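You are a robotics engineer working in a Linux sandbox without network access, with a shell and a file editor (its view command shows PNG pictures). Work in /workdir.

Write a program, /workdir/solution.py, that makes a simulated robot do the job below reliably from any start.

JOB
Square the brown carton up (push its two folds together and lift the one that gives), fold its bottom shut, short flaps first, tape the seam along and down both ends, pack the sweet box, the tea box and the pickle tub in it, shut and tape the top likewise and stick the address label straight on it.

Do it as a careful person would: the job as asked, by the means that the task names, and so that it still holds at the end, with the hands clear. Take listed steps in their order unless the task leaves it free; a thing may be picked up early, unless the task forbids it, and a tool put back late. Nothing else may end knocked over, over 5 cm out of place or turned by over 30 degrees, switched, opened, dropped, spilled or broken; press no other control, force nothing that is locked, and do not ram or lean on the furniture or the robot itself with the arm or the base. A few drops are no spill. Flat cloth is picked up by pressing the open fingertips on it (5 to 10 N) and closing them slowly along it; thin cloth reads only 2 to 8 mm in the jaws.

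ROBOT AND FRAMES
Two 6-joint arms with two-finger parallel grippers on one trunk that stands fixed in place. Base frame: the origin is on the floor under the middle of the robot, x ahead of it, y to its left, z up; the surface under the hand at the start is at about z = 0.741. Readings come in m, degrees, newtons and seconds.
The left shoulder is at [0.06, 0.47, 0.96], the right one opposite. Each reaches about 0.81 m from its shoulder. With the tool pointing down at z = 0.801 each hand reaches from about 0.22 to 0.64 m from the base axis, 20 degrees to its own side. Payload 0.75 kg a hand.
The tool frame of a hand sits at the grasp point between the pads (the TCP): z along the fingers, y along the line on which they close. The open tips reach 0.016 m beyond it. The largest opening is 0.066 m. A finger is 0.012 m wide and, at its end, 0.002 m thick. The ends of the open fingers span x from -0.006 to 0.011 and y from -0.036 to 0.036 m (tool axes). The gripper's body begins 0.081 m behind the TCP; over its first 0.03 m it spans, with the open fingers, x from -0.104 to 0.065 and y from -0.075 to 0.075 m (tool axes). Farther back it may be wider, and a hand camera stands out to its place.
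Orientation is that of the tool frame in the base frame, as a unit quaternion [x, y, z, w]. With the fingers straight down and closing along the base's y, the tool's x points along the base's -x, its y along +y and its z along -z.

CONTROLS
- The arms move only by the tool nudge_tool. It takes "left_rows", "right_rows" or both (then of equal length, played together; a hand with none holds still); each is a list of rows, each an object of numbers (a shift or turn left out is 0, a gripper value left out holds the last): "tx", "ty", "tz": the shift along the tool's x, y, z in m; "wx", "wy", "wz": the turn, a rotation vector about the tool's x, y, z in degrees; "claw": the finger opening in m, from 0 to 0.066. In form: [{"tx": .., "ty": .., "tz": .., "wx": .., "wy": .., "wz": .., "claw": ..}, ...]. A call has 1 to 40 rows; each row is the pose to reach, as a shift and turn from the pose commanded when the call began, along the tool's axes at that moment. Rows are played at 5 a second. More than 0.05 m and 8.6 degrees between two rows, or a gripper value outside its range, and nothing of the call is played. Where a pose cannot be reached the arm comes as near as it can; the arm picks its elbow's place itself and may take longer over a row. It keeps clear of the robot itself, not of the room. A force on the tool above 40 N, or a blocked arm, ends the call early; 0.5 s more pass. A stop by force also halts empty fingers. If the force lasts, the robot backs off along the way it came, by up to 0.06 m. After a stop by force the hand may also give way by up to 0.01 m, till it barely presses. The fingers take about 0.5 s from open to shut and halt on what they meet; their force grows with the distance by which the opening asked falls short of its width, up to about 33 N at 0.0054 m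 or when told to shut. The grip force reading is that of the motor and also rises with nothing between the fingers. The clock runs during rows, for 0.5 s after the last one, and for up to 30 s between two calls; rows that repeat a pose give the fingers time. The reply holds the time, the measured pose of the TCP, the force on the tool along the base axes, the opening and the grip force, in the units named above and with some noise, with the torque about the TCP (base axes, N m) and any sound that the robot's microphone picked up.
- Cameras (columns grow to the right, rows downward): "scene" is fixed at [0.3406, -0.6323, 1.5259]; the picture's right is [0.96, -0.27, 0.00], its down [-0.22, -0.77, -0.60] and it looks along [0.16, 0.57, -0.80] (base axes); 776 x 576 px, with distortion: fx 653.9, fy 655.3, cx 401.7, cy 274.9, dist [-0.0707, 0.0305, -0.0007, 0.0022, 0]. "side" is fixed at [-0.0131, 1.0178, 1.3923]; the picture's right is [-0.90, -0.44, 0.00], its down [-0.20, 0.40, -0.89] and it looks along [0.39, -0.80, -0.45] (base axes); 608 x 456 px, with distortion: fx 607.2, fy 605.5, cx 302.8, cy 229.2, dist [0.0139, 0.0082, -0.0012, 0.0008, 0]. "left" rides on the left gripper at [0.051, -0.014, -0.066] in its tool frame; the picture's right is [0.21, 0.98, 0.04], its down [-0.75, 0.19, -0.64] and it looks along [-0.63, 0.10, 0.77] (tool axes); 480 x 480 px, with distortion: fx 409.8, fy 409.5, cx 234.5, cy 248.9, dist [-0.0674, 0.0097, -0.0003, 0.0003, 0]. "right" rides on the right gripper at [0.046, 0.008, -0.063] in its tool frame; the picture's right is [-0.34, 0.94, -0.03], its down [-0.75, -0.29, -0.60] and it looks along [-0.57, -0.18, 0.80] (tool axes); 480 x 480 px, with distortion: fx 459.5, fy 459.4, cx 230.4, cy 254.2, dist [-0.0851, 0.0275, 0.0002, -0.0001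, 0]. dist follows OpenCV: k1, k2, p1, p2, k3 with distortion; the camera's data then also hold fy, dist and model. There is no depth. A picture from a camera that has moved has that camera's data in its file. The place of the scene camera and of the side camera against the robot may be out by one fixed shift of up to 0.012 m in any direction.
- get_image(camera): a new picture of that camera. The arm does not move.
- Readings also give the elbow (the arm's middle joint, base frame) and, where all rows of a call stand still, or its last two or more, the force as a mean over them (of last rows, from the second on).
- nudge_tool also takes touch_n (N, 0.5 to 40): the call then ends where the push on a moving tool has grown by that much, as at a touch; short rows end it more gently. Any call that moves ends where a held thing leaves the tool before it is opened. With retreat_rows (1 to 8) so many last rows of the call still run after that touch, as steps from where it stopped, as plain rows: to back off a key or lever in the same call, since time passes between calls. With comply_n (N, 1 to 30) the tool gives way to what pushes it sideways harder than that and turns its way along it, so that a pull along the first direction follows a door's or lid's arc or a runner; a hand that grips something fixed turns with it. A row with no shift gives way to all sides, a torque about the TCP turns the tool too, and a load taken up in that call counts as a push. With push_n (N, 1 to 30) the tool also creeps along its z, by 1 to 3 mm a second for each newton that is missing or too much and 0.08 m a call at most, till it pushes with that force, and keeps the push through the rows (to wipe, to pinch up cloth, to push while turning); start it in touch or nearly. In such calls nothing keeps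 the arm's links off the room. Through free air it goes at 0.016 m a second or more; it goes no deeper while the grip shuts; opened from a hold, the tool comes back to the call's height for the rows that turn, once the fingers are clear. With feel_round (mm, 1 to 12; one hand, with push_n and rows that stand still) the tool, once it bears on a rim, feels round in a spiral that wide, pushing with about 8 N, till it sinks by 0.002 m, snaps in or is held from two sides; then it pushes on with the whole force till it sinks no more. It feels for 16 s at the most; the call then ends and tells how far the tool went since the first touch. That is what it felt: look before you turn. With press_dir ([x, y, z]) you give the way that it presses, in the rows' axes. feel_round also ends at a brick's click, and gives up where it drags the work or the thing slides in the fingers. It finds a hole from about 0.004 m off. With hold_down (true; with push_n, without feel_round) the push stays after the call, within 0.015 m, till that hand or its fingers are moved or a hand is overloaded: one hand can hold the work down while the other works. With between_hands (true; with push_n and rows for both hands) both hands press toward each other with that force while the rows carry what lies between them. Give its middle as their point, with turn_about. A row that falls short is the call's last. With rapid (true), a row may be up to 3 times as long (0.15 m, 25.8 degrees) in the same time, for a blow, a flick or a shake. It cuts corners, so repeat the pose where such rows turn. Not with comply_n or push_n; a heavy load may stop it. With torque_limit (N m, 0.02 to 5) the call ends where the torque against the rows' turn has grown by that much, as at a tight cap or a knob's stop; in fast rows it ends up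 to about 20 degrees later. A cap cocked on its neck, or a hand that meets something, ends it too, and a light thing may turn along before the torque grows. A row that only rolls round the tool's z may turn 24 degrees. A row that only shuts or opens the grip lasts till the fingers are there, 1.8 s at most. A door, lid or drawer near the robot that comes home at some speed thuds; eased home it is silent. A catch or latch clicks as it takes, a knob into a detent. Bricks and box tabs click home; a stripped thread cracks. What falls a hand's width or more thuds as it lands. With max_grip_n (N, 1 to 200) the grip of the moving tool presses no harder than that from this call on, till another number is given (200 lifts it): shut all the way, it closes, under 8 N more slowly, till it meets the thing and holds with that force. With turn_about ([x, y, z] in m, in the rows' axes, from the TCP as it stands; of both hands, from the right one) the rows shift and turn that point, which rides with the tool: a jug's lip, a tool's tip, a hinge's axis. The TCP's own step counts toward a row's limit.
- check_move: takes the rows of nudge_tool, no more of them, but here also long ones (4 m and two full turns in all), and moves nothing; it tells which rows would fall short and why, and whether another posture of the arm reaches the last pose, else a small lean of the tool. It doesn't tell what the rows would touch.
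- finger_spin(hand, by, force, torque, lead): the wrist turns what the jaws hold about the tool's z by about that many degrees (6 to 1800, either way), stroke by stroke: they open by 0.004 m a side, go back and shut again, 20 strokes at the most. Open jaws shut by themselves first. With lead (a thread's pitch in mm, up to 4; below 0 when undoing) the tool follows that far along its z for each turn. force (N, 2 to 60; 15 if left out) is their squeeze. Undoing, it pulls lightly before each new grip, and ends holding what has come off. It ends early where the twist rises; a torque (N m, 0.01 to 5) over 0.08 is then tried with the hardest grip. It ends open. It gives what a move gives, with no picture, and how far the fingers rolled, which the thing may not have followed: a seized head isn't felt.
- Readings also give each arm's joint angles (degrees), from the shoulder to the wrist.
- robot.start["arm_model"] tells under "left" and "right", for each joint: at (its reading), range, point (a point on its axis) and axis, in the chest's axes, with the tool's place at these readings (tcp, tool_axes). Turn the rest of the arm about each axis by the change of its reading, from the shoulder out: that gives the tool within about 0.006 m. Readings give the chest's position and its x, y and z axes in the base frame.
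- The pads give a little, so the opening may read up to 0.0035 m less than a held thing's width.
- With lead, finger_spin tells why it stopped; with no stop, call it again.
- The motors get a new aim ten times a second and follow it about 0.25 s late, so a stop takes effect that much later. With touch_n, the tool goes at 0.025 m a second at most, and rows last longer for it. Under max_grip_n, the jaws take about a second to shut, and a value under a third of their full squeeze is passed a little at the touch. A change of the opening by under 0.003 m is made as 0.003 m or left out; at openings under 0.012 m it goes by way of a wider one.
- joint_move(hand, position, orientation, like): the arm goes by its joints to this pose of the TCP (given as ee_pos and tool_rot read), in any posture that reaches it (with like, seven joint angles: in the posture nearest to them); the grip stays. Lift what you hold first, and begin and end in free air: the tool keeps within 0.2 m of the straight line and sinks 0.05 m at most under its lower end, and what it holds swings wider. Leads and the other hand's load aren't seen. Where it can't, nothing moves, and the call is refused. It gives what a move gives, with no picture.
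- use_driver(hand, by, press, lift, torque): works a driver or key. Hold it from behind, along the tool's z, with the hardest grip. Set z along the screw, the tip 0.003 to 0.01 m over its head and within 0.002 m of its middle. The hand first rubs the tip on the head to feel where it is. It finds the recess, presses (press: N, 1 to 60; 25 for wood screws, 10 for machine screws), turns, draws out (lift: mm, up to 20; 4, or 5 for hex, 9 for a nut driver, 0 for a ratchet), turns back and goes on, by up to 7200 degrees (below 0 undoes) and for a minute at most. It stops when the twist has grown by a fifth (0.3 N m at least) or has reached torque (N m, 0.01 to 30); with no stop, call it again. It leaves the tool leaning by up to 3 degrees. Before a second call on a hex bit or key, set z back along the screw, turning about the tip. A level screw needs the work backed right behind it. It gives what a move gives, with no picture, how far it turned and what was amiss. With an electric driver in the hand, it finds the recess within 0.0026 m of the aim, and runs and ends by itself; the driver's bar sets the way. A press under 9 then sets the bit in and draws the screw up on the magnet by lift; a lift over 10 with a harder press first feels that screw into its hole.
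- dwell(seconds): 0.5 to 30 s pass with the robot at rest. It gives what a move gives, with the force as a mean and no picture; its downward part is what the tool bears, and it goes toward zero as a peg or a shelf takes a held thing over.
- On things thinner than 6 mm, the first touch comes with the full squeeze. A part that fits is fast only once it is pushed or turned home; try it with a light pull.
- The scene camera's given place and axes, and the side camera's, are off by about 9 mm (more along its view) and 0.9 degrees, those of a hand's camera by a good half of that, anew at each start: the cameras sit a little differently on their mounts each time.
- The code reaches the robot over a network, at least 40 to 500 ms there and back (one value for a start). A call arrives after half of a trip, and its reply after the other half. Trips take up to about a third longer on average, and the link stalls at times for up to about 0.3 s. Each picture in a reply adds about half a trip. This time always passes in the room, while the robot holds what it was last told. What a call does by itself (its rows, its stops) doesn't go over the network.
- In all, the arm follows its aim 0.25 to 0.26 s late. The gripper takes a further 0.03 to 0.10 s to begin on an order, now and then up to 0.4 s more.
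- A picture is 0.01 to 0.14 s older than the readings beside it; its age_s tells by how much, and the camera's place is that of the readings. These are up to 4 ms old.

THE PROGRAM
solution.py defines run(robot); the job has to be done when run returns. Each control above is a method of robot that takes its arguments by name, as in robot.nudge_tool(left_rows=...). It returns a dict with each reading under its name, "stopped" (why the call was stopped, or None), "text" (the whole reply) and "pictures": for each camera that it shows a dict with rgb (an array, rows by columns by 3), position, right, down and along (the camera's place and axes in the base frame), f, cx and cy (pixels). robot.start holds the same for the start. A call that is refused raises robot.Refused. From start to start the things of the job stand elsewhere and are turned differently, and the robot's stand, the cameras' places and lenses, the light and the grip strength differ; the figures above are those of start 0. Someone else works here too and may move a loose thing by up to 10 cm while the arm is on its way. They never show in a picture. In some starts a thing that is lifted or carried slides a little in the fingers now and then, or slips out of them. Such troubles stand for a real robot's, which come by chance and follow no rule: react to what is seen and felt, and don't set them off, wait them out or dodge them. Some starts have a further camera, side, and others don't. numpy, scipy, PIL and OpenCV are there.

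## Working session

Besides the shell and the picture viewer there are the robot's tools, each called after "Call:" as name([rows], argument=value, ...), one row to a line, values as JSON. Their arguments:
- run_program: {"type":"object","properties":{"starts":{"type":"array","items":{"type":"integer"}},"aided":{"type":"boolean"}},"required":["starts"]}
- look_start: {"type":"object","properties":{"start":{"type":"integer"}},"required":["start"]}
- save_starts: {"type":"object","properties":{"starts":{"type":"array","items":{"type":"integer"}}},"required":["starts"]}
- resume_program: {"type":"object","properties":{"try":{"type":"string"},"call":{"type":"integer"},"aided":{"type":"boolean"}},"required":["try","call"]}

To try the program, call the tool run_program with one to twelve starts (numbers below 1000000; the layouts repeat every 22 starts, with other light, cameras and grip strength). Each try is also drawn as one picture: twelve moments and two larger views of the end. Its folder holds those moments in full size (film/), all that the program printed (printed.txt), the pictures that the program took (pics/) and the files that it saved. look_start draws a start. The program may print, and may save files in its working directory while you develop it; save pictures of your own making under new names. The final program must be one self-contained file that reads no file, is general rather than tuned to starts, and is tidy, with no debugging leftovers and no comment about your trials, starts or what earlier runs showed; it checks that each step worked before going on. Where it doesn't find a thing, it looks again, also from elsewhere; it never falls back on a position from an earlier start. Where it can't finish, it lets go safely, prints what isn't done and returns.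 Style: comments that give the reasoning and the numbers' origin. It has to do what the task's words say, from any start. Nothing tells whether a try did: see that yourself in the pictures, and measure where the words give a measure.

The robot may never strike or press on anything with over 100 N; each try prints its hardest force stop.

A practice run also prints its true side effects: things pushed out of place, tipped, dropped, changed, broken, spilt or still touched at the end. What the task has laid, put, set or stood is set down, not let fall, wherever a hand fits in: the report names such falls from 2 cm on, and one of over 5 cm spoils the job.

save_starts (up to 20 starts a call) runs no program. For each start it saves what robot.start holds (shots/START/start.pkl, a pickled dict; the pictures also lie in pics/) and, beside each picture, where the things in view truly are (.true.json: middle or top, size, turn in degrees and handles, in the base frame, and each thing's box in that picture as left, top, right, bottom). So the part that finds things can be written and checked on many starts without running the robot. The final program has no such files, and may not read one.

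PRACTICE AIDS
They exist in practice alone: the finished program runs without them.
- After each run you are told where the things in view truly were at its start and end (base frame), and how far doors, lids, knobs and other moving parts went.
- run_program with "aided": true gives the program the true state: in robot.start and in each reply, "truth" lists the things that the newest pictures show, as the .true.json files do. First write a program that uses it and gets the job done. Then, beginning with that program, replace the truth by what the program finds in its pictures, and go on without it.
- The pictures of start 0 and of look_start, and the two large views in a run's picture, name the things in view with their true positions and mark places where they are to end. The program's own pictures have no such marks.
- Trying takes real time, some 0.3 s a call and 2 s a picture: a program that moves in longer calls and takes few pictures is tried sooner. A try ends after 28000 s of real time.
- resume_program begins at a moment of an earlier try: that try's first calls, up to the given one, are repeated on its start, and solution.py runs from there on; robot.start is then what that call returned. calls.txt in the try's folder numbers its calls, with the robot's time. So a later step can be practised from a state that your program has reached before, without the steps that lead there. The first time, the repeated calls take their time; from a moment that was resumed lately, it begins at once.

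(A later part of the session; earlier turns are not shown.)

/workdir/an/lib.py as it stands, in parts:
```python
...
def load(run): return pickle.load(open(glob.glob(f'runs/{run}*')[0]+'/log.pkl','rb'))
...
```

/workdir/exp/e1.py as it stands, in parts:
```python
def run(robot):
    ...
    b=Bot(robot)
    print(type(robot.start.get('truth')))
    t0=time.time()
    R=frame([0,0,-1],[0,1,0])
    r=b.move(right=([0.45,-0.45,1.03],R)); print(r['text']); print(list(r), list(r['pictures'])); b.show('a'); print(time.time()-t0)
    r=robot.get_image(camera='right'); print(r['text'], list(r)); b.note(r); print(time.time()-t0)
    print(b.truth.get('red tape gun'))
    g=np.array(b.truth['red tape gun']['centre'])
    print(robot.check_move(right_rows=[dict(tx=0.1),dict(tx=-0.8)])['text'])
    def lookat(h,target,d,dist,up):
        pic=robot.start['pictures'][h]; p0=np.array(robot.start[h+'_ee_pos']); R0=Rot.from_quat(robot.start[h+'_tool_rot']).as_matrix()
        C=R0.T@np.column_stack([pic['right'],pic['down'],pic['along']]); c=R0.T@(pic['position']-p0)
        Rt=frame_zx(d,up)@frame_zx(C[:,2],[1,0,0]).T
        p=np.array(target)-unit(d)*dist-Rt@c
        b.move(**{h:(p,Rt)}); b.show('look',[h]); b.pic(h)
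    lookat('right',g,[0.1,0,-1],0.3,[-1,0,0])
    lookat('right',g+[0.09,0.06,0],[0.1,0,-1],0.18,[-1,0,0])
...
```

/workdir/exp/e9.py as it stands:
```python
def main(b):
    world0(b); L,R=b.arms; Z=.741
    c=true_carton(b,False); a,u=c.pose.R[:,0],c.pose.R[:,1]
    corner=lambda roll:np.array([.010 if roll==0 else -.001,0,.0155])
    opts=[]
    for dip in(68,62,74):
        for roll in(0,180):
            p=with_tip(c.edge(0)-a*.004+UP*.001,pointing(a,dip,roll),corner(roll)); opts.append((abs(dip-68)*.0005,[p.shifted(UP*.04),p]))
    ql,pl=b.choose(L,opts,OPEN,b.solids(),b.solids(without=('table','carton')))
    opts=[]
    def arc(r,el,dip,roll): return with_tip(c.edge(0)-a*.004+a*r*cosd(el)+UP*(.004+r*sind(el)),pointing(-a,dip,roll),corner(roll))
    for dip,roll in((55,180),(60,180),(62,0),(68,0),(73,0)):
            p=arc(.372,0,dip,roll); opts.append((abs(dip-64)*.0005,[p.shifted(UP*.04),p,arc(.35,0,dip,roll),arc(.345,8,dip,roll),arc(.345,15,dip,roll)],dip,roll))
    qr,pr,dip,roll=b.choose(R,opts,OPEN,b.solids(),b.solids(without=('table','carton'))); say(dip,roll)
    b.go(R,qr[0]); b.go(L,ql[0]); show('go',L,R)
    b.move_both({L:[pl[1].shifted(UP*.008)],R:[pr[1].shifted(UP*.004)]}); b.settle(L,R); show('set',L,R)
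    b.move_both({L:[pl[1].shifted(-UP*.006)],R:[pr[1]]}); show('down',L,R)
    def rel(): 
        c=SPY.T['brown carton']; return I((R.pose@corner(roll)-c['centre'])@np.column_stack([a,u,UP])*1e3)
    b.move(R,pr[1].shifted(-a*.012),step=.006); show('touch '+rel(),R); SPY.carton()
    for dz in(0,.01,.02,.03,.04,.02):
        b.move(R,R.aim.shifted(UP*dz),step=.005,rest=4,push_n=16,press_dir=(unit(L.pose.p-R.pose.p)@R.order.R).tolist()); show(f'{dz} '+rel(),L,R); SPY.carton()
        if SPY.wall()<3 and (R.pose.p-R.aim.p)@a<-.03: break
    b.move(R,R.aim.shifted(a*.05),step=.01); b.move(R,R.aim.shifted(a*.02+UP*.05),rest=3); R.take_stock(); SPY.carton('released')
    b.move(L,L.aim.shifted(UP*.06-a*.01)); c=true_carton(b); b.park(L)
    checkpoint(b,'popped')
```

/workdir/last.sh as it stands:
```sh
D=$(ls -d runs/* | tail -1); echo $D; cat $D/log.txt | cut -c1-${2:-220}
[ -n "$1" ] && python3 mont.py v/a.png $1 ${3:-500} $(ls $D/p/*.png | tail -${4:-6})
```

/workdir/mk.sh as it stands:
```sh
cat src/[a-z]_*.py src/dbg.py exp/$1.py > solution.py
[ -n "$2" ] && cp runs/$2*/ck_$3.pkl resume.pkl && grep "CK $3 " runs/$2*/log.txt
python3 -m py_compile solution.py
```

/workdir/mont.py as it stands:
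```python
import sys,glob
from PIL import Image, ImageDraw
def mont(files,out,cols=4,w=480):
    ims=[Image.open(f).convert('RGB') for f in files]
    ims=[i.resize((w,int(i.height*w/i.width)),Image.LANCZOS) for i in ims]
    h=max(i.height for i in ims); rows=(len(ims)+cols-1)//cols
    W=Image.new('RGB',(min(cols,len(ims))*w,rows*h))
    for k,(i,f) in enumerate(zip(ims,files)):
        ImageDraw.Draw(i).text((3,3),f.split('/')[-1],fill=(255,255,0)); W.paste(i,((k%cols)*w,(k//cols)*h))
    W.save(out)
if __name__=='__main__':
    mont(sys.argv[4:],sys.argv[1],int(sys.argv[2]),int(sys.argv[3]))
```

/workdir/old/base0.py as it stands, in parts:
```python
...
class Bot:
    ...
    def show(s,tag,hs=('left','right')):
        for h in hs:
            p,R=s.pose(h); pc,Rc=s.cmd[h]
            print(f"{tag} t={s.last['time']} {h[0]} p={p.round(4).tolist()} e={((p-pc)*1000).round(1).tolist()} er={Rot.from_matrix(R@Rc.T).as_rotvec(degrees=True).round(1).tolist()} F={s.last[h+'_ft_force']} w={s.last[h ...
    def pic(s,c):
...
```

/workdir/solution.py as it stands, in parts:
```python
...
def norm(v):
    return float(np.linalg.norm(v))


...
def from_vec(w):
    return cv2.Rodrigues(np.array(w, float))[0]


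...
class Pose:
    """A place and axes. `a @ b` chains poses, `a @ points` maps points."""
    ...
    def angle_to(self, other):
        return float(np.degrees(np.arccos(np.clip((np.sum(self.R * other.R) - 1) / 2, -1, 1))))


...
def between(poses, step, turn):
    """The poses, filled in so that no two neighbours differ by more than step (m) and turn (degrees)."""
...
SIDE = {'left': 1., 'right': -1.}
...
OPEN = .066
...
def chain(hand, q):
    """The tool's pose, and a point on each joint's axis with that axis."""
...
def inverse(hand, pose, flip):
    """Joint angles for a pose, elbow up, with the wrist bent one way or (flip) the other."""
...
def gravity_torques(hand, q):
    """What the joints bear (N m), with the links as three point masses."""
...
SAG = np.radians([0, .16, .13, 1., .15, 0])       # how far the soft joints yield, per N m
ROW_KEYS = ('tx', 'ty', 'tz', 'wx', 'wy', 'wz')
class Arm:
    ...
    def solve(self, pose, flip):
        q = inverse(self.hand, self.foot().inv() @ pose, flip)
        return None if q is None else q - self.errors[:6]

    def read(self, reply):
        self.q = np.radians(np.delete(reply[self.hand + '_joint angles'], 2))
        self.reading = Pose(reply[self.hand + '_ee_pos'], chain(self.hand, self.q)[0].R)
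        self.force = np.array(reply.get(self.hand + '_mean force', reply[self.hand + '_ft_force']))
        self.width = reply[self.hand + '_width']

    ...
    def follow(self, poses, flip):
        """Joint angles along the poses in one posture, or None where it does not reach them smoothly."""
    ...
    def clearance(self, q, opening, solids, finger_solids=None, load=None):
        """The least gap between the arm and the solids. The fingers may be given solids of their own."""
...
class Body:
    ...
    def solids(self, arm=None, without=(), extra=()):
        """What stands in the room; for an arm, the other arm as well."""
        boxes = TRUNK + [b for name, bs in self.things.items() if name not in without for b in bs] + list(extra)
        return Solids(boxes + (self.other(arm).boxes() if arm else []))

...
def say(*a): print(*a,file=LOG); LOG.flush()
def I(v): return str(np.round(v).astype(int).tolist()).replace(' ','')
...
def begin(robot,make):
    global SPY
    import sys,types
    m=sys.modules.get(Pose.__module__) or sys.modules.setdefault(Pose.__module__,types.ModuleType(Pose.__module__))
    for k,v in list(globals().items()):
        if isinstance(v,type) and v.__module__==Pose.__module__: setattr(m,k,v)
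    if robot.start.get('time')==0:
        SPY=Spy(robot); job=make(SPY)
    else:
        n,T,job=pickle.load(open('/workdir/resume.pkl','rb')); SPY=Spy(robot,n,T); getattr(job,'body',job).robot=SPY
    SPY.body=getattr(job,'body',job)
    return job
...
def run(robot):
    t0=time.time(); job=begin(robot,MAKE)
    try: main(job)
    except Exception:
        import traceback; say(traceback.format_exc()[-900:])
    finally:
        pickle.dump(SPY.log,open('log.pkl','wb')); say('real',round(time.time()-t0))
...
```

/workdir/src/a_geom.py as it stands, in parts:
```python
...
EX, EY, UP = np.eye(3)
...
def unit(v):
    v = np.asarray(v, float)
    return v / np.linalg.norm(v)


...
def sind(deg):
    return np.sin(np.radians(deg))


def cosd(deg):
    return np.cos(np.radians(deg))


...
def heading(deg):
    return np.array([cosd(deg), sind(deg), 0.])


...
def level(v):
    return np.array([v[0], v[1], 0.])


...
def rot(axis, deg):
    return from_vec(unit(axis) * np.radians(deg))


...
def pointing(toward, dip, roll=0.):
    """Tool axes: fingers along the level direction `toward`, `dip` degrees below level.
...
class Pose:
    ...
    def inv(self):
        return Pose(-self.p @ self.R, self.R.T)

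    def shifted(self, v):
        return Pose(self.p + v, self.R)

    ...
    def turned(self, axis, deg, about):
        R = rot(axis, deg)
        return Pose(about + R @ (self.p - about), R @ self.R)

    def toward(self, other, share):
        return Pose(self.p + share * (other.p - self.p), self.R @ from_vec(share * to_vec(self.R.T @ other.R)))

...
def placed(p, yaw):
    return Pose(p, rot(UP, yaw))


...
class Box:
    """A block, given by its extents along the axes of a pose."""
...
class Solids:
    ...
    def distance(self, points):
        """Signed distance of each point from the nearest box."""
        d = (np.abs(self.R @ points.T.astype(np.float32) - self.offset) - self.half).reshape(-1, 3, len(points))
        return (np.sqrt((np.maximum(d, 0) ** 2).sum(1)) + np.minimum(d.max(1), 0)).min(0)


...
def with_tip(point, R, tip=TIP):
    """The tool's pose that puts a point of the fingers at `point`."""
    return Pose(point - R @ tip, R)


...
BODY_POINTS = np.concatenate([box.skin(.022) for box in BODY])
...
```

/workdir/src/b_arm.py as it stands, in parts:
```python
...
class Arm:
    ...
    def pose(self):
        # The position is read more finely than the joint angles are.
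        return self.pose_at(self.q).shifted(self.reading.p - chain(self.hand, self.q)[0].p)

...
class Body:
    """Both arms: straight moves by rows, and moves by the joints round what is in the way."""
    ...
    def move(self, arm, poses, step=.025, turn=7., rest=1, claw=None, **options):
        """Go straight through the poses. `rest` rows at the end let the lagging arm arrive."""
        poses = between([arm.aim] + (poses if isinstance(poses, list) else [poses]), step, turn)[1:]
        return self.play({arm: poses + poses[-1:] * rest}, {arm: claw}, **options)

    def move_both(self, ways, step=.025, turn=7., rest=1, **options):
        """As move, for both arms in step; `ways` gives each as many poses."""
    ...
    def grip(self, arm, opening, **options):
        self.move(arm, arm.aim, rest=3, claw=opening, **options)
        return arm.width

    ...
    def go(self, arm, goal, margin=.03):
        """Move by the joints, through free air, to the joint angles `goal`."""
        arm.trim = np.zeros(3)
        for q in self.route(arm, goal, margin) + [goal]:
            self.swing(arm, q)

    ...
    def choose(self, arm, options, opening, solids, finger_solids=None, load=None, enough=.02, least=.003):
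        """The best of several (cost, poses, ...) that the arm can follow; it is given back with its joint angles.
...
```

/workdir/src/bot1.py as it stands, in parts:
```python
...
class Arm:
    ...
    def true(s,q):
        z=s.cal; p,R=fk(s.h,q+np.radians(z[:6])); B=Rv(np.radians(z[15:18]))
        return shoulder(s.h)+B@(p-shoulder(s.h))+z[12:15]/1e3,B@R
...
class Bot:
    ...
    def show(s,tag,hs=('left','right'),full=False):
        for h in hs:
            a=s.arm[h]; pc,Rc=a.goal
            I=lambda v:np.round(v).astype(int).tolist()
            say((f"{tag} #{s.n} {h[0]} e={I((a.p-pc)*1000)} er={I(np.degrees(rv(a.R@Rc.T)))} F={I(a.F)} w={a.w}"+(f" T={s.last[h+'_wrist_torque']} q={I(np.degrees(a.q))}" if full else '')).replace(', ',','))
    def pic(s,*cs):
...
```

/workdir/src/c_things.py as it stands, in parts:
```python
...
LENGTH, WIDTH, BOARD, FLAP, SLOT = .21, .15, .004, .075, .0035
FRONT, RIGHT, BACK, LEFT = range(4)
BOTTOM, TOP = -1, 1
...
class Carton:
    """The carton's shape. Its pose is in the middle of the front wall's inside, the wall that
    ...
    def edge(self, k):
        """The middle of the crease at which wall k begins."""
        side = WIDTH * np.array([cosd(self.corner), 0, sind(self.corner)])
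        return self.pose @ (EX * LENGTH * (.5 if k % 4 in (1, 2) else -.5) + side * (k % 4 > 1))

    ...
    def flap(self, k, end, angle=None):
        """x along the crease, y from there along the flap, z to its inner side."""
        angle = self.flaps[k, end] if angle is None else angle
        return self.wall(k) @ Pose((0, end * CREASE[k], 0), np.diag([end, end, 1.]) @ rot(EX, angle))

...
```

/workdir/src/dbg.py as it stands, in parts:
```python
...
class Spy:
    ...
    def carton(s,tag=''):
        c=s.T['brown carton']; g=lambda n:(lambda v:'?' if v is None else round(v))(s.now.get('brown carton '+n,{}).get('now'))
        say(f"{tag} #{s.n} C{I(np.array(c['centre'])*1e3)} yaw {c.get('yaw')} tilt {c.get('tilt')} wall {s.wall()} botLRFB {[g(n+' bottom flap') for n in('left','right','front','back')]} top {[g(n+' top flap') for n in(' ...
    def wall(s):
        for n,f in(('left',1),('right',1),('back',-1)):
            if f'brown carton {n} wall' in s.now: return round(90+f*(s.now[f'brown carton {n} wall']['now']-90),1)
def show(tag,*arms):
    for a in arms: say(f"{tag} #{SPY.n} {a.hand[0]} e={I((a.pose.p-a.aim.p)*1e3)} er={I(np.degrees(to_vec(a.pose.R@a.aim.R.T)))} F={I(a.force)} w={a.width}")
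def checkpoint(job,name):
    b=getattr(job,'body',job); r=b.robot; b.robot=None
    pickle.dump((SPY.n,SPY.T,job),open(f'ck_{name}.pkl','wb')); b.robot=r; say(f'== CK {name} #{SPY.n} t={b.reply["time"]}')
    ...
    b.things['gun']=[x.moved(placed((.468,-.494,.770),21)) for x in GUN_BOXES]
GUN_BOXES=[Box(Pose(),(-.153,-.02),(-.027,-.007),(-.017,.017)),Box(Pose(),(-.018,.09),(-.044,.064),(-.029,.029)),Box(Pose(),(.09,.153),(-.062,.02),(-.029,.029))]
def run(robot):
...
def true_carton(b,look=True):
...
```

Call:
run_program(starts=[0], aided=true)

```text
start 0: the program ran to its end; ended at 0 s after 0 calls; force stops 0; side effects: none; picture: runs/012_start0/film.png
truly, at the start (base frame, m): brown carton middle [0.477, -0.1, 0.743], turned -93.0 degrees; sweet box middle [0.367, 0.255, 0.76], turned -28.0 degrees; brown carton inside top [0.432, -0.098, 0.82], turned -93.0 degrees; tea box middle [0.37, 0.083, 0.762], turned 177.0 degrees; pickle tub middle [0.48, 0.294, 0.761], turned -135.0 degrees; address label middle [0.605, 0.148, 0.816], turned -93.0 degrees; brown carton left bottom flap middle [0.394, -0.066, 0.75], turned to 0.0 degrees (shut 90.0, open 0.0); brown carton front bottom flap middle [0.388, -0.096, 0.743], turned to 0.0 degrees (shut 90.0, open 0.0); brown carton back bottom flap middle [0.38, -0.245, 0.752], turned to 0.0 degrees (shut 90.0, open 0.0); brown carton left wall middle [0.478, -0.07, 0.75], turned to 2.0 degrees (shut 90.0, open 0.0); brown carton right bottom flap middle [0.383, -0.276, 0.746], turned to -0.0 degrees (shut 90.0, open 0.0); brown carton back wall middle [0.469, -0.25, 0.752], turned to 178.0 degrees (shut 90.0, open 0.0); brown carton right wall middle [0.467, -0.28, 0.746], turned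 to 2.0 degrees (shut 90.0, open 0.0); brown carton left top flap middle [0.563, -0.075, 0.75], turned to 0.0 degrees (shut 90.0, open 0.0); brown carton front top flap middle [0.566, -0.105, 0.743], turned to 0.0 degrees (shut 90.0, open 0.0); brown carton back top flap middle [0.558, -0.255, 0.752], turned to 0.0 degrees (shut 90.0, open 0.0)
truly, at the end (base frame, m): brown carton middle [0.477, -0.1, 0.743], turned -93.0 degrees; sweet box middle [0.367, 0.255, 0.76], turned -28.0 degrees; brown carton inside top [0.432, -0.098, 0.82], turned -93.0 degrees; tea box middle [0.37, 0.083, 0.762], turned 177.0 degrees; pickle tub middle [0.48, 0.294, 0.761], turned -135.0 degrees; address label middle [0.605, 0.148, 0.816], turned -93.0 degrees; brown carton left bottom flap middle [0.394, -0.066, 0.75], turned to 0.0 degrees (shut 90.0, open 0.0); brown carton front bottom flap middle [0.388, -0.096, 0.743], turned to 0.0 degrees (shut 90.0, open 0.0); brown carton back bottom flap middle [0.38, -0.245, 0.752], turned to 0.0 degrees (shut 90.0, open 0.0); brown carton left wall middle [0.478, -0.07, 0.75], turned to 2.0 degrees (shut 90.0, open 0.0); brown carton right bottom flap middle [0.383, -0.276, 0.746], turned to -0.0 degrees (shut 90.0, open 0.0); brown carton back wall middle [0.469, -0.25, 0.752], turned to 178.0 degrees (shut 90.0, open 0.0); brown carton right wall middle [0.467, -0.28, 0.746], turned to 2.0 degrees (shut 90.0, open 0.0); brown carton left top flap middle [0.563, -0.075, 0.75], turned to 0.0 degrees (shut 90.0, open 0.0); brown carton front top flap middle [0.566, -0.105, 0.743], turned to 0.0 degrees (shut 90.0, open 0.0); brown carton back top flap middle [0.558, -0.255, 0.752], turned to 0.0 degrees (shut 90.0, open 0.0)
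truly, parts that move: brown carton left bottom flap turns from 90 (shut) to 0 (open) degrees: 0 at the start, 0 to 0 on the way, 0 at the end; brown carton front bottom flap turns from 90 (shut) to 0 (open) degrees: 0 at the start, 0 to 0 on the way, 0 at the end; brown carton back bottom flap turns from 90 (shut) to 0 (open) degrees: 0 at the start, 0 to 0 on the way, 0 at the end; brown carton left wall turns from 90 (shut) to 0 (open) degrees: 2 at the start, 2 to 2 on the way, 2 at the end; brown carton right bottom flap turns from 90 (shut) to 0 (open) degrees: -0 at the start, -0 to -0 on the way, -0 at the end; brown carton back wall turns from 90 (shut) to 0 (open) degrees: 178 at the start, 178 to 178 on the way, 178 at the end; brown carton right wall turns from 90 (shut) to 0 (open) degrees: 2 at the start, 2 to 2 on the way, 2 at the end; brown carton left top flap turns from 90 (shut) to 0 (open) degrees: 0 at the start, 0 to 0 on the way, 0 at the end
```

```bash
cd /workdir && sh last.sh "" 75
```

```text
runs/012_start0
Traceback (most recent call last):
  File "solution.py", line 637, in run
    try: main(job)
         ~~~~^^^^^
  File "solution.py", line 671, in main
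    qr,pr,dip,roll=b.choose(R,opts,OPEN,b.solids(),b.solids(without=('table
                   ~~~~~~~~^^^^^^^^^^^^^^^^^^^^^^^^^^^^^^^^^^^^^^^^^^^^^^^^
  File "solution.py", line 518, in choose
    raise Failed(f'the {arm.hand} arm finds no room for its move')
<run_path>.Failed: the right arm finds no room for its move

real 0
```

```bash
cd /workdir && cat > mock.py <<'E'
"""kinematic dry run of solution.py: python3 mock.py [start]  (uses resume.pkl if arg is r)"""
import sys,os,pickle,json,glob,numpy as np
src=open('/workdir/solution.py').read(); os.makedirs('/tmp/mock',exist_ok=True); os.chdir('/tmp/mock'); exec(compile(src,'solution.py','exec'))
arg=sys.argv[1] if len(sys.argv)>1 else '0'
class Mock:
    class Refused(Exception): pass
    def __init__(s):
        if arg=='r':
            n,T,job=pickle.load(open('/workdir/resume.pkl','rb')); s.start=dict(getattr(job,'body',job).reply); s.T=list(T.values())
        else:
            s.start=pickle.load(open(f'/workdir/shots/{arg}/start.pkl','rb')); T={}
            for f in glob.glob(f'/workdir/shots/{arg}/pics/*.true.json'):
                for t in json.load(open(f))['things']: T[t['name']]=t
            s.T=s.start['truth']=list(T.values())
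        s.q={h:np.radians(np.delete(s.start[h+'_joint angles'],2)) for h in SIDE}; s.w={h:s.start[h+'_width'] for h in SIDE}; s.t=1
    def reply(s):
        r=dict(time=round(s.t,1),stopped=None,text='time:',truth=s.T,pictures={})
        for h in SIDE:
            q=s.q[h]+SAG*gravity_torques(h,s.q[h])
            r.update({h+'_joint angles':np.insert(np.degrees(q),2,0),h+'_ee_pos':chain(h,q)[0].p,h+'_ft_force':[0,0,0],h+'_wrist_torque':[0,0,0],h+'_grip_force':0,h+'_width':s.w[h]})
        return r
    def nudge_tool(s,**k):
        for h in SIDE:
            o=last=chain(h,s.q[h])[0]
            for r in k.get(h+'_rows',[]):
                v=np.array([r[x] for x in ROW_KEYS]); p=o@Pose(v[:3],from_vec(np.radians(v[3:]))); s.w[h]=r.get('claw',s.w[h])
                assert norm(p.p-last.p)<.05 and p.angle_to(last)<8.6,('row too long',norm(p.p-last.p),p.angle_to(last)); last=p
                q=inverse(h,p,s.q[h][4]<0); s.q[h]=s.q[h] if q is None else q
        s.t+=.8+.2*len(k.get('left_rows') or k['right_rows']); return s.reply()
    def joint_move(s,hand,position,orientation,like):
        s.q[hand]=inverse(hand,Pose(position,Rotation.from_quat(orientation).as_matrix()),like[5]<0); s.t+=2.5; return s.reply()
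    def dwell(s,seconds): s.t+=seconds; return s.reply()
    def get_image(s,camera): return dict(pictures={},truth=s.T,stopped=None,text='')
run(Mock()); print(''.join([l for l in open('log.txt') if ' e=[' not in l and 'botLRFB' not in l][-14:]))
E
python3 mock.py >/dev/null; cat > /tmp/t.py <<'E'
s=open('/workdir/exp/e9.py').read()
s=s.replace("    qr,pr,dip,roll=b.choose","""    for o in opts:
        for f in(0,1):
            q=R.solve(o[1][1],f); say(o[2:],I(np.degrees(q)),R.follow(between(o[1],.04,12),f) is not None,R.clearance(q,OPEN,b.solids(),b.solids(without=('table','carton'))))
    return
    qr,pr,dip,roll=b.choose""")
open('/workdir/exp/t.py','w').write(s)
E
python3 /tmp/t.py; sh mk.sh t; python3 mock.py
```

```text
(55, 180) [-3,35,109,53,48,-133] True -0.02397198975086212
(55, 180) [-3,35,109,-127,-48,47] True -0.02397198975086212
(60, 180) [-1,34,109,47,45,-127] True -0.015242353081703186
(60, 180) [-1,34,109,-133,-45,53] True -0.015242353081703186
(62, 0) [-1,34,109,45,44,55] True -0.014287393540143967
(62, 0) [-1,34,109,-135,-44,-125] True -0.014287393540143967
(68, 0) [1,33,109,37,42,64] True -0.01081262156367302
(68, 0) [1,33,109,-143,-41,-116] True -0.01081262156367302
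(73, 0) [4,32,108,29,41,73] True -0.006664708256721497
(73, 0) [4,32,108,-151,-40,-107] True -0.006664708256721497
real 0
```

```bash
cd /workdir && python3 - <<'E'
s=open('exp/e9.py').read()
s=s.replace("    corner=lambda","""    p=with_tip(c.pose@[.07,0,.009],pointing(-a,90,0)); q,_=b.choose(R,[(0,[p.shifted(UP*.04),p])],OPEN,b.solids(),b.solids(without=('table','carton')))
    b.go(R,q[0]); p=p.shifted(-UP*.006); b.move(R,p); show('press',R); SPY.carton(); b.move(R,p.shifted(-a*.03).turned(UP,-4,p.p),step=.01); show('drag',R); SPY.carton(); b.move(R,R.aim.shifted(UP*.04))
    c=true_carton(b,False); a,u=unit(level(c.pose.R[:,0])),unit(level(c.pose.R[:,1]))
    corner=lambda""")
open('exp/e9.py','w').write(s)
s=open('src/dbg.py').read()
s=s.replace("Box(Pose(),(-.018,.09),(-.044,.064),(-.029,.029)),","*[Box(placed((.036,.01,0),y),(-.053,.053),(-.021,.021),(-.029,.026)) for y in(0,45,90,135)],")
open('src/dbg.py','w').write(s)
E
sed -i 's/^    c=true_carton(b,False); a,u=unit/    c=true_carton(b,False); c.pose=c.pose.shifted(-a*.03*("mock" in os.getcwd())); a,u=unit/' exp/e9.py; sh mk.sh e9; python3 mock.py
```

```text
73 0
== CK popped #22 t=43.3
real 0
```

Call:
run_program(starts=[0], aided=true)

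```text
start 0: the program ran to its end; ended at 38 s after 23 calls; force stops 0; side effects: none; picture: runs/013_start0/film.png
truly, at the start (base frame, m): brown carton middle [0.477, -0.1, 0.743], turned -93.0 degrees; sweet box middle [0.367, 0.255, 0.76], turned -28.0 degrees; brown carton inside top [0.432, -0.098, 0.82], turned -93.0 degrees; tea box middle [0.37, 0.083, 0.762], turned 177.0 degrees; pickle tub middle [0.48, 0.294, 0.761], turned -135.0 degrees; address label middle [0.605, 0.148, 0.816], turned -93.0 degrees; brown carton left bottom flap middle [0.394, -0.066, 0.75], turned to 0.0 degrees (shut 90.0, open 0.0); brown carton front bottom flap middle [0.388, -0.096, 0.743], turned to 0.0 degrees (shut 90.0, open 0.0); brown carton back bottom flap middle [0.38, -0.245, 0.752], turned to 0.0 degrees (shut 90.0, open 0.0); brown carton left wall middle [0.478, -0.07, 0.75], turned to 2.0 degrees (shut 90.0, open 0.0); brown carton right bottom flap middle [0.383, -0.276, 0.746], turned to -0.0 degrees (shut 90.0, open 0.0); brown carton back wall middle [0.469, -0.25, 0.752], turned to 178.0 degrees (shut 90.0, open 0.0); brown carton right wall middle [0.467, -0.28, 0.746], turned to 2.0 degrees (shut 90.0, open 0.0); brown carton left top flap middle [0.563, -0.075, 0.75], turned to 0.0 degrees (shut 90.0, open 0.0); brown carton front top flap middle [0.566, -0.105, 0.743], turned to 0.0 degrees (shut 90.0, open 0.0); brown carton back top flap middle [0.558, -0.255, 0.752], turned to 0.0 degrees (shut 90.0, open 0.0)
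truly, at the end (base frame, m): brown carton middle [0.491, -0.067, 0.743], turned -89.0 degrees; sweet box middle [0.367, 0.255, 0.76], turned -28.0 degrees; brown carton inside top [0.447, -0.068, 0.82], turned -89.0 degrees; tea box middle [0.37, 0.086, 0.762], turned 179.0 degrees; pickle tub middle [0.48, 0.294, 0.761], turned -135.0 degrees; address label middle [0.605, 0.148, 0.816], turned -93.0 degrees; brown carton back wall middle [0.494, -0.211, 0.791], turned to 163.1 degrees (shut 90.0, open 0.0); brown carton right wall middle [0.494, -0.245, 0.765], turned to 16.9 degrees (shut 90.0, open 0.0); brown carton back bottom flap middle [0.405, -0.212, 0.791], turned to 0.0 degrees (shut 90.0, open 0.0); brown carton right bottom flap middle [0.41, -0.246, 0.765], turned to -0.0 degrees (shut 90.0, open 0.0); brown carton back top flap middle [0.583, -0.209, 0.791], turned to 0.0 degrees (shut 90.0, open 0.0); brown carton right top flap middle [0.579, -0.243, 0.765], turned to -0.0 degrees (shut 90.0, open 0.0); red tape gun middle [0.468, -0.494, 0.77], turned 21.0 degrees; brown carton front bottom flap middle [0.402, -0.069, 0.743], turned to 0.2 degrees (shut 90.0, open 0.0); brown carton left wall middle [0.491, -0.034, 0.769], turned to 16.9 degrees (shut 90.0, open 0.0); brown carton front top flap middle [0.58, -0.066, 0.743], turned to 0.0 degrees (shut 90.0, open 0.0)
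truly, parts that move: brown carton left bottom flap turns from 90 (shut) to 0 (open) degrees: 0 at the start, 0 to 0 on the way, -0 at the end; brown carton front bottom flap turns from 90 (shut) to 0 (open) degrees: 0 at the start, 0 to 0.2 on the way, 0.2 at the end; brown carton back bottom flap turns from 90 (shut) to 0 (open) degrees: 0 at the start, 0 to 0 on the way, 0 at the end; brown carton left wall turns from 90 (shut) to 0 (open) degrees: 2 at the start, 2 to 58.6 on the way, 16.9 at the end; brown carton right bottom flap turns from 90 (shut) to 0 (open) degrees: -0 at the start, -0 to -0 on the way, -0 at the end; brown carton back wall turns from 90 (shut) to 0 (open) degrees: 178 at the start, 121.5 to 178 on the way, 163.1 at the end; brown carton right wall turns from 90 (shut) to 0 (open) degrees: 2 at the start, 2 to 58.5 on the way, 16.9 at the end; brown carton left top flap turns from 90 (shut) to 0 (open) degrees: 0 at the start, 0 to 0 on the way, 0 at the end
```

```bash
cd /workdir && sh last.sh "" 62
```

```text
runs/013_start0
press #2 r e=[0,0,5] er=[0,0,0] F=[-2,-2,11] w=0.066
 #2 C[477,-100,743] yaw -93.0 tilt 0 wall 2.0 botLRFB [0,0,0,0
drag #3 r e=[6,-6,6] er=[0,0,-1] F=[-5,-6,8] w=0.066
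 #3 C[487,-75,743] yaw -93.0 tilt 0 wall 2.0 botLRFB [0,0,0,0]
73 0
go #7 l e=[-1,-1,1] er=[0,0,0] F=[-8,7,2] w=0.066
go #7 r e=[-1,1,-1] er=[0,0,0] F=[6,2,-3] w=0.066
set #9 l e=[-1,0,-2] er=[0,0,0] F=[2,-3,1] w=0.066
set #9 r e=[-1,1,0] er=[0,1,0] F=[-5,0,1] w=0.066
down #10 l e=[-1,0,4] er=[0,0,0] F=[-10,10,9] w=0.066
down #10 r e=[2,1,2] er=[0,0,0] F=[0,1,2] w=0.066
touch [254,2,6] #11 r e=[2,-2,0] er=[0,0,0] F=[-4,-1,2] w=0.06
 #11 C[487,-74,743] yaw -93.0 tilt 0 wall 2.0 botLRFB [0,0,0,?
0 [254,3,3] #12 l e=[11,10,4] er=[0,0,1] F=[-7,8,8] w=0.0659
0 [254,3,3] #12 r e=[6,9,-2] er=[0,0,-1] F=[-5,-5,2] w=0.066
 #12 C[490,-63,744] yaw -94.0 tilt 1 wall 2.0 botLRFB [0,0,0,?
0.01 [253,1,10] #13 l e=[17,19,4] er=[0,0,2] F=[-5,11,11] w=0.
0.01 [253,1,10] #13 r e=[9,18,-3] er=[-1,0,-1] F=[-2,-10,-3] w
 #13 C[496,-55,746] yaw -94.0 tilt 1 wall 2.0 botLRFB [0,0,0,?
0.02 [252,3,29] #14 l e=[20,21,4] er=[0,-1,2] F=[-4,11,10] w=0
0.02 [252,3,29] #14 r e=[14,22,-7] er=[-2,0,-2] F=[-2,-15,-3] 
 #14 C[499,-52,743] yaw -94.0 tilt 0 wall 11.0 botLRFB [0,0,0,
0.03 [243,6,62] #15 l e=[20,21,4] er=[0,-1,2] F=[-3,11,9] w=0.
0.03 [243,6,62] #15 r e=[18,31,-4] er=[-2,-1,-3] F=[-3,-16,1] 
 #15 C[500,-52,743] yaw -93.0 tilt 0 wall 23.9 botLRFB [0,0,0,
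0.04 [212,7,107] #16 l e=[20,21,4] er=[0,-1,2] F=[-3,10,9] w=0
0.04 [212,7,107] #16 r e=[21,61,2] er=[-1,-2,-2] F=[-3,-14,6] 
 #16 C[500,-53,744] yaw -93.0 tilt 0 wall 45.1 botLRFB [0,0,0,
0.02 [184,8,129] #17 l e=[20,21,4] er=[0,-1,2] F=[-3,11,9] w=0
0.02 [184,8,129] #17 r e=[23,87,3] er=[0,-2,-2] F=[-3,-11,9] w
 #17 C[499,-54,744] yaw -93.0 tilt 0 wall 58.6 botLRFB [0,0,0,
released #19 C[500,-53,743] yaw -93.0 tilt 0 wall 17.0 botLRFB
== CK popped #23 t=38.3
real 41
```

```bash
cd /workdir
cat > exp/e10.py <<'E'
def standing(mid,yaw,corner,Z,end=BOTTOM,h=.1255):
    a=heading(yaw); c=Carton(Pose(R=np.column_stack([a,end*UP,np.cross(a,end*UP)])),corner)
    c.pose=c.pose.shifted(np.r_[mid[:2],Z+h]-c.middle); return c
def main(b):
    L,R=b.arms; Z=.741; c=b.c; a,u=unit(level(c.pose.R[:,0])),unit(level(c.pose.R[:,1]))
    diag=lambda th:np.degrees(np.arctan2(WIDTH*sind(th),LENGTH+WIDTH*cosd(th)))
    S=lambda th:standing([.48,-.15+.06*min(1,(th-33)/60)],-80-diag(th),th,Z)
    opts=[]
    for roll in(90,-90):
        g=Pose(c.flap(BACK,BOTTOM)@[0,.063,-.005],pointing(u,25,roll))
        f=S(33).flap(BACK,BOTTOM); e=Pose(f@[0,.063,0],pointing(-f.R[:,2],90,roll))
        way=[g.shifted(-u*.05),g]+[Pose(g.p+level(e.p-g.p)*t+UP*(e.p[2]+.02-g.p[2])*sind(90*t),g.toward(e,t).R) for t in(.2,.4,.6,.8,1)]+[e]
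        G=f.inv()@e
        opts.append((0,way+[S(t).flap(BACK,BOTTOM)@G for t in(60,90,130,165)],way,G))
    q,_,way,G=b.choose(R,opts,.04,b.solids(without=['carton'])); say(I(np.degrees(q[0])),I(np.degrees(q[-1])))
    b.grip(R,.04); b.go(R,q[0]); b.move(R,way[1]); b.grip(R,0); show('grip',R); SPY.carton()
    b.move(R,way[2:-1],rest=4); SPY.carton('hang'); b.robot.get_image(camera='side'); b.move(R,way[-1].shifted(-UP*.002),step=.008); show('down',R); c=true_carton(b); SPY.carton()
    b.G=G; checkpoint(b,'stand')
    def pl(th,back=0,roll=0):
        c=S(th); d=unit(c.edge(2)-c.edge(0)); return with_tip(c.edge(0)+d*(min(.06,.033/np.tan(np.radians(th/2)))-.005-back),pointing(d,12,roll))
    q,_=b.choose(L,[(0,[pl(33,.08),pl(90),pl(160)])],OPEN,b.solids(without=['carton']),least=-.01)
    b.go(L,q[0]); cur=33
    for top in(90,110,130,150,165):
        ths=np.linspace(cur,top,8); ok=b.move_both({L:[pl(t) for t in ths],R:[S(t).flap(BACK,BOTTOM)@G for t in ths]},step=.015); show(f'{top} th={SPY.wall()}',L)
        if top==150: b.robot.get_image(camera='scene')
        if not ok or SPY.wall()<top-20: break
        cur=top*.5; ths=np.linspace(top,cur,8); b.move_both({L:[pl(t,.02) for t in ths],R:[S(t).flap(BACK,BOTTOM)@G for t in ths]},step=.015); SPY.carton('rel')
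        checkpoint(b,f'b{top}')
    b.robot.get_image(camera='scene')
E
sh mk.sh e10 013 popped; python3 mock.py r
```

```text
== CK popped #23 t=38.3Traceback (most recent call last):
  File "/workdir/mock.py", line 34, in <module>
    run(Mock()); print(''.join([l for l in open('log.txt') if ' e=[' not in l and 'botLRFB' not in l][-14:]))
        ~~~~^^
  File "/workdir/mock.py", line 9, in __init__
    n,T,job=pickle.load(open('/workdir/resume.pkl','rb')); s.start=dict(getattr(job,'body',job).reply); s.T=list(T.values())
            ~~~~~~~~~~~^^^^^^^^^^^^^^^^^^^^^^^^^^^^^^^^^^
ModuleNotFoundError: No module named '<run_path>'
```

```bash
cd /workdir && cat >> src/dbg.py <<'E'
class Unp(pickle.Unpickler):
    def find_class(s,m,n): return globals()[n] if m in('<run_path>','__main__','builtins') and n in globals() else super().find_class(m,n)
def unp(f): return Unp(open(f,'rb')).load()
E
sed -i "s#pickle.load(open('/workdir/resume.pkl','rb'))#unp('/workdir/resume.pkl')#" src/dbg.py mock.py; sh mk.sh e10 013 popped; python3 mock.py r
```

```text
== CK popped #23 t=38.3
Traceback (most recent call last):
  File "solution.py", line 637, in run
  File "solution.py", line 675, in main
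  File "solution.py", line 518, in choose
Failed: the right arm finds no room for its move

real 0
```

```bash
cd /workdir && cat >> src/dbg.py <<'E'
_choose=Body.choose
def choose_why(self,arm,options,opening,solids,finger_solids=None,load=None,**k):
    try: return _choose(self,arm,options,opening,solids,finger_solids,load,**k)
    except Failed:
        if not QUIET: why(arm,options,opening,solids,finger_solids,load)
        raise
QUIET=False
def why(arm,options,opening,solids,finger_solids=None,load=None):
    out=[]
    for j,o in enumerate(options):
        poses=between(o[1],.04,12.)
        for f in(0,1):
            path=arm.follow(poses,f)
            if path is None:
                n=next(n for n in range(len(poses)) if arm.follow(poses[max(n-1,0):n+1],f) is None); q=arm.solve(poses[n],f)
                out.append((-1+n/len(poses)*.5,f'opt{j} f{f} reach {n}/{len(poses)} p={I(poses[n].p*1e3)} q={None if q is None else I(np.degrees(q))}'))
            else:
                g=[arm.clearance(q,opening,solids,finger_solids,load) for q in path]; n=int(np.argmin(g)); d=solids.distance(poses[n]@BODY_POINTS)
                out.append((min(g),f'opt{j} f{f} gap {min(g):.3f} at {n}/{len(poses)} p={I(poses[n].p*1e3)} body {d.min():.3f} {I(BODY_POINTS[d.argmin()]*1e3)} at {I(poses[n]@BODY_POINTS[d.argmin()]*1e3)}'))
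    for _,t in sorted(out)[::-1][:4]: say('WHY',arm.hand,t)
Body.choose=choose_why
E
sh mk.sh e10 013 popped; python3 mock.py r
```

```text
== CK popped #23 t=38.3
WHY right opt0 f0 reach 15/22 p=[535,-176,980] q=[31,49,28,2,103,-48]
WHY right opt1 f1 reach 10/22 p=[491,-215,990] q=[33,21,76,174,-72,-57]
WHY right opt1 f0 reach 6/22 p=[435,-214,916] q=[45,10,115,-48,36,170]
WHY right opt0 f1 reach 6/22 p=[435,-214,916] q=[45,10,115,132,-36,170]
Traceback (most recent call last):
  File "solution.py", line 637, in run
  File "solution.py", line 696, in main
  File "solution.py", line 663, in choose_why
  File "solution.py", line 518, in choose
Failed: the right arm finds no room for its move

real 0
```

```bash
cd /workdir && python3 - <<'E'
s=open('exp/e10.py').read()
s=s.replace("pointing(u,25,roll))","pointing(u,25,roll)@rot(EY,TW*np.sign(roll)))").replace("pointing(-f.R[:,2],90,roll))","pointing(-f.R[:,2],90,roll)@rot(EY,TW*np.sign(roll))); say(e.R[:,2].round(2))")
s="TW=-35\n"+s.replace("[.48,-.15+.06","[.47,-.15+.05")
open('exp/e10.py','w').write(s)
E
sh mk.sh e10 013 popped; python3 mock.py r
```

```text
== CK popped #23 t=38.3
[ 0.04  0.57 -0.82]
[ 0.04  0.57 -0.82]
WHY right opt0 f1 gap -0.007 at 0/21 p=[330,-213,796] body -0.007 [10,40,-203] at [169,-341,828]
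WHY right opt1 f1 reach 6/21 p=[431,-214,916] q=[27,5,129,-73,-15,-177]
WHY right opt1 f0 reach 1/21 p=[355,-213,796] q=[42,37,148,-174,75,-79]
WHY right opt0 f0 reach 1/21 p=[355,-213,796] q=[42,37,148,-174,75,101]
Traceback (most recent call last):
  File "solution.py", line 637, in run
  File "solution.py", line 697, in main
  File "solution.py", line 663, in choose_why
  File "solution.py", line 518, in choose
Failed: the right arm finds no room for its move

real 0
```

```bash
cd /workdir && sed -i 's/pointing(u,25,roll)/pointing(u,35,roll)/; s/\[0,.063,-.005\]/[0,.063,-.003]/; s/g.shifted(-u\*.05)/g.shifted(-u*.045)/' exp/e10.py; sh mk.sh e10 013 popped; python3 mock.py r
```

```text
== CK popped #23 t=38.3
[ 0.04  0.57 -0.82]
[ 0.04  0.57 -0.82]
[43,31,150,5,-63,-73] [37,36,58,-157,-56,137]
== CK stand #33 t=18.9
real 0
```

Call:
resume_program(try="013_start0", call=23, aided=true)

```text
start 0: the program ran to its end; ended at 62 s after 13 calls; force stops 0; side effects: parcel back bottom is still touched; picture: runs/014_start0/film.png
truly, at the start (base frame, m): brown carton middle [0.477, -0.1, 0.743], turned -93.0 degrees; sweet box middle [0.367, 0.255, 0.76], turned -28.0 degrees; brown carton inside top [0.432, -0.098, 0.82], turned -93.0 degrees; tea box middle [0.37, 0.083, 0.762], turned 177.0 degrees; pickle tub middle [0.48, 0.294, 0.761], turned -135.0 degrees; address label middle [0.605, 0.148, 0.816], turned -93.0 degrees; brown carton left bottom flap middle [0.394, -0.066, 0.75], turned to 0.0 degrees (shut 90.0, open 0.0); brown carton front bottom flap middle [0.388, -0.096, 0.743], turned to 0.0 degrees (shut 90.0, open 0.0); brown carton back bottom flap middle [0.38, -0.245, 0.752], turned to 0.0 degrees (shut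 90.0, open 0.0); brown carton left wall middle [0.478, -0.07, 0.75], turned to 2.0 degrees (shut 90.0, open 0.0); brown carton right bottom flap middle [0.383, -0.276, 0.746], turned to -0.0 degrees (shut 90.0, open 0.0); brown carton back wall middle [0.469, -0.25, 0.752], turned to 178.0 degrees (shut 90.0, open 0.0); brown carton right wall middle [0.467, -0.28, 0.746], turned to 2.0 degrees (shut 90.0, open 0.0); brown carton left top flap middle [0.563, -0.075, 0.75], turned to 0.0 degrees (shut 90.0, open 0.0); brown carton front top flap middle [0.566, -0.105, 0.743], turned to 0.0 degrees (shut 90.0, open 0.0); brown carton back top flap middle [0.558, -0.255, 0.752], turned to 0.0 degrees (shut 90.0, open 0.0)
truly, at the end (base frame, m): brown carton middle [0.524, 0.009, 0.868], turned -116.0 degrees; sweet box middle [0.367, 0.255, 0.76], turned -28.0 degrees; brown carton inside top [0.593, -0.024, 0.913], turned -116.0 degrees; tea box middle [0.37, 0.086, 0.762], turned 179.0 degrees; pickle tub middle [0.48, 0.294, 0.761], turned -135.0 degrees; address label middle [0.605, 0.148, 0.816], turned -93.0 degrees; brown carton back bottom flap middle [0.545, -0.141, 0.957], turned to -0.8 degrees (shut 90.0, open 0.0); brown carton right bottom flap middle [0.486, -0.161, 0.953], turned to 0.0 degrees (shut 90.0, open 0.0); brown carton front top flap middle [0.525, 0.009, 0.779], turned to 1.2 degrees (shut 90.0, open 0.0); brown carton back wall middle [0.545, -0.141, 0.868], turned to 147.1 degrees (shut 90.0, open 0.0); brown carton front bottom flap middle [0.523, 0.009, 0.957], turned to 0.3 degrees (shut 90.0, open 0.0); brown carton right wall middle [0.487, -0.161, 0.868], turned to 32.9 degrees (shut 90.0, open 0.0); brown carton left wall middle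 [0.582, 0.028, 0.868], turned to 32.9 degrees (shut 90.0, open 0.0); brown carton left top flap middle [0.582, 0.028, 0.783], turned to 0.3 degrees (shut 90.0, open 0.0); brown carton left bottom flap middle [0.582, 0.029, 0.953], turned to -0.0 degrees (shut 90.0, open 0.0); brown carton right top flap middle [0.488, -0.161, 0.783], turned to 1.3 degrees (shut 90.0, open 0.0)
truly, parts that move: brown carton left bottom flap turns from 90 (shut) to 0 (open) degrees: 0 at the start, 0 to 0 on the way, -0 at the end; brown carton front bottom flap turns from 90 (shut) to 0 (open) degrees: 0 at the start, 0 to 0.3 on the way, 0.3 at the end; brown carton back bottom flap turns from 90 (shut) to 0 (open) degrees: 0 at the start, -24 to 0 on the way, -0.8 at the end; brown carton left wall turns from 90 (shut) to 0 (open) degrees: 2 at the start, 2 to 58.6 on the way, 32.9 at the end; brown carton right bottom flap turns from 90 (shut) to 0 (open) degrees: -0 at the start, -0 to -0 on the way, 0 at the end; brown carton back wall turns from 90 (shut) to 0 (open) degrees: 178 at the start, 121.5 to 178 on the way, 147.1 at the end; brown carton right wall turns from 90 (shut) to 0 (open) degrees: 2 at the start, 2 to 58.5 on the way, 32.9 at the end; brown carton left top flap turns from 90 (shut) to 0 (open) degrees: 0 at the start, -1.4 to 0.3 on the way, 0.3 at the end
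```

```bash
cd /workdir && sh last.sh 4 150 380
```

```text
runs/014_start0
[ 0.04  0.57 -0.82]
[ 0.04  0.57 -0.82]
[43,31,150,5,-63,-73] [37,36,58,-157,-56,137]
grip #29 r e=[1,1,1] er=[0,0,0] F=[-3,-1,4] w=0.0034
 #29 C[492,-62,754] yaw -91.0 tilt 5 wall 2.0 botLRFB [0,0,0,-24] top [?,2,2,-2]
hang #30 C[472,-71,872] yaw -94.0 tilt 81 wall 18.6 botLRFB [0,0,0,-10] top [?,1,1,-1]
down #32 r e=[4,-2,9] er=[1,-1,-1] F=[1,-1,8] w=0.0024
 #33 C[485,-66,867] yaw -94.0 tilt 86 wall 14.5 botLRFB [0,0,0,-4] top [?,1,2,-1]
== CK stand #33 t=54.3
90 th=32.8 #35 l e=[-2,-1,-3] er=[0,0,0] F=[4,-4,-5] w=0.066
real 26
```

View /workdir/v/a.png

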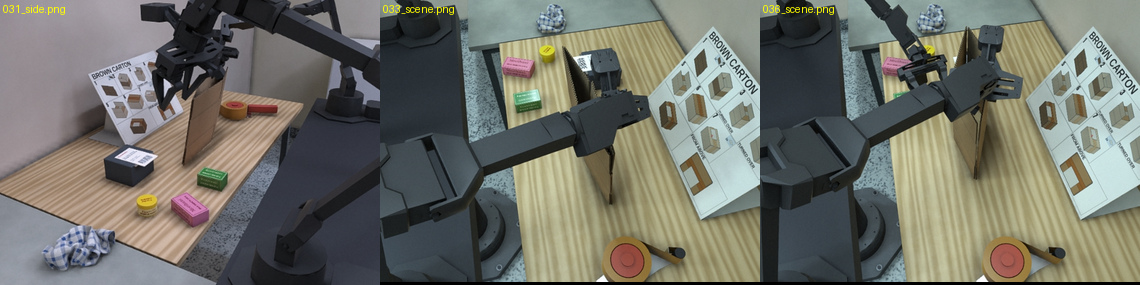

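```bash
cd /workdir && python3 - <<'E'
s=open('exp/e10.py').read()
i=s.index("    opts=[]"); j=s.index("    def pl(")
s=s[:i]+"    G=b.G\n"+s[j:]
s=s.replace("c=S(th); d=unit","c=S(th) if th>0 else b.c; th=c.corner; d=unit").replace("min(.06,","min(.045,").replace("pl(33,.08),pl(90)","pl(0,.08),pl(90)")
s=s.replace("b.go(L,q[0]); cur=33","b.go(L,q[0]); b.move(L,pl(0)); cur=40")
s=s.replace("th,Z)\n","th,Z+.006)\n")
open('exp/e11.py','w').write(s)
E
sh mk.sh e11 014 stand; python3 mock.py r
```

```text
== CK stand #33 t=54.3
real 0
```

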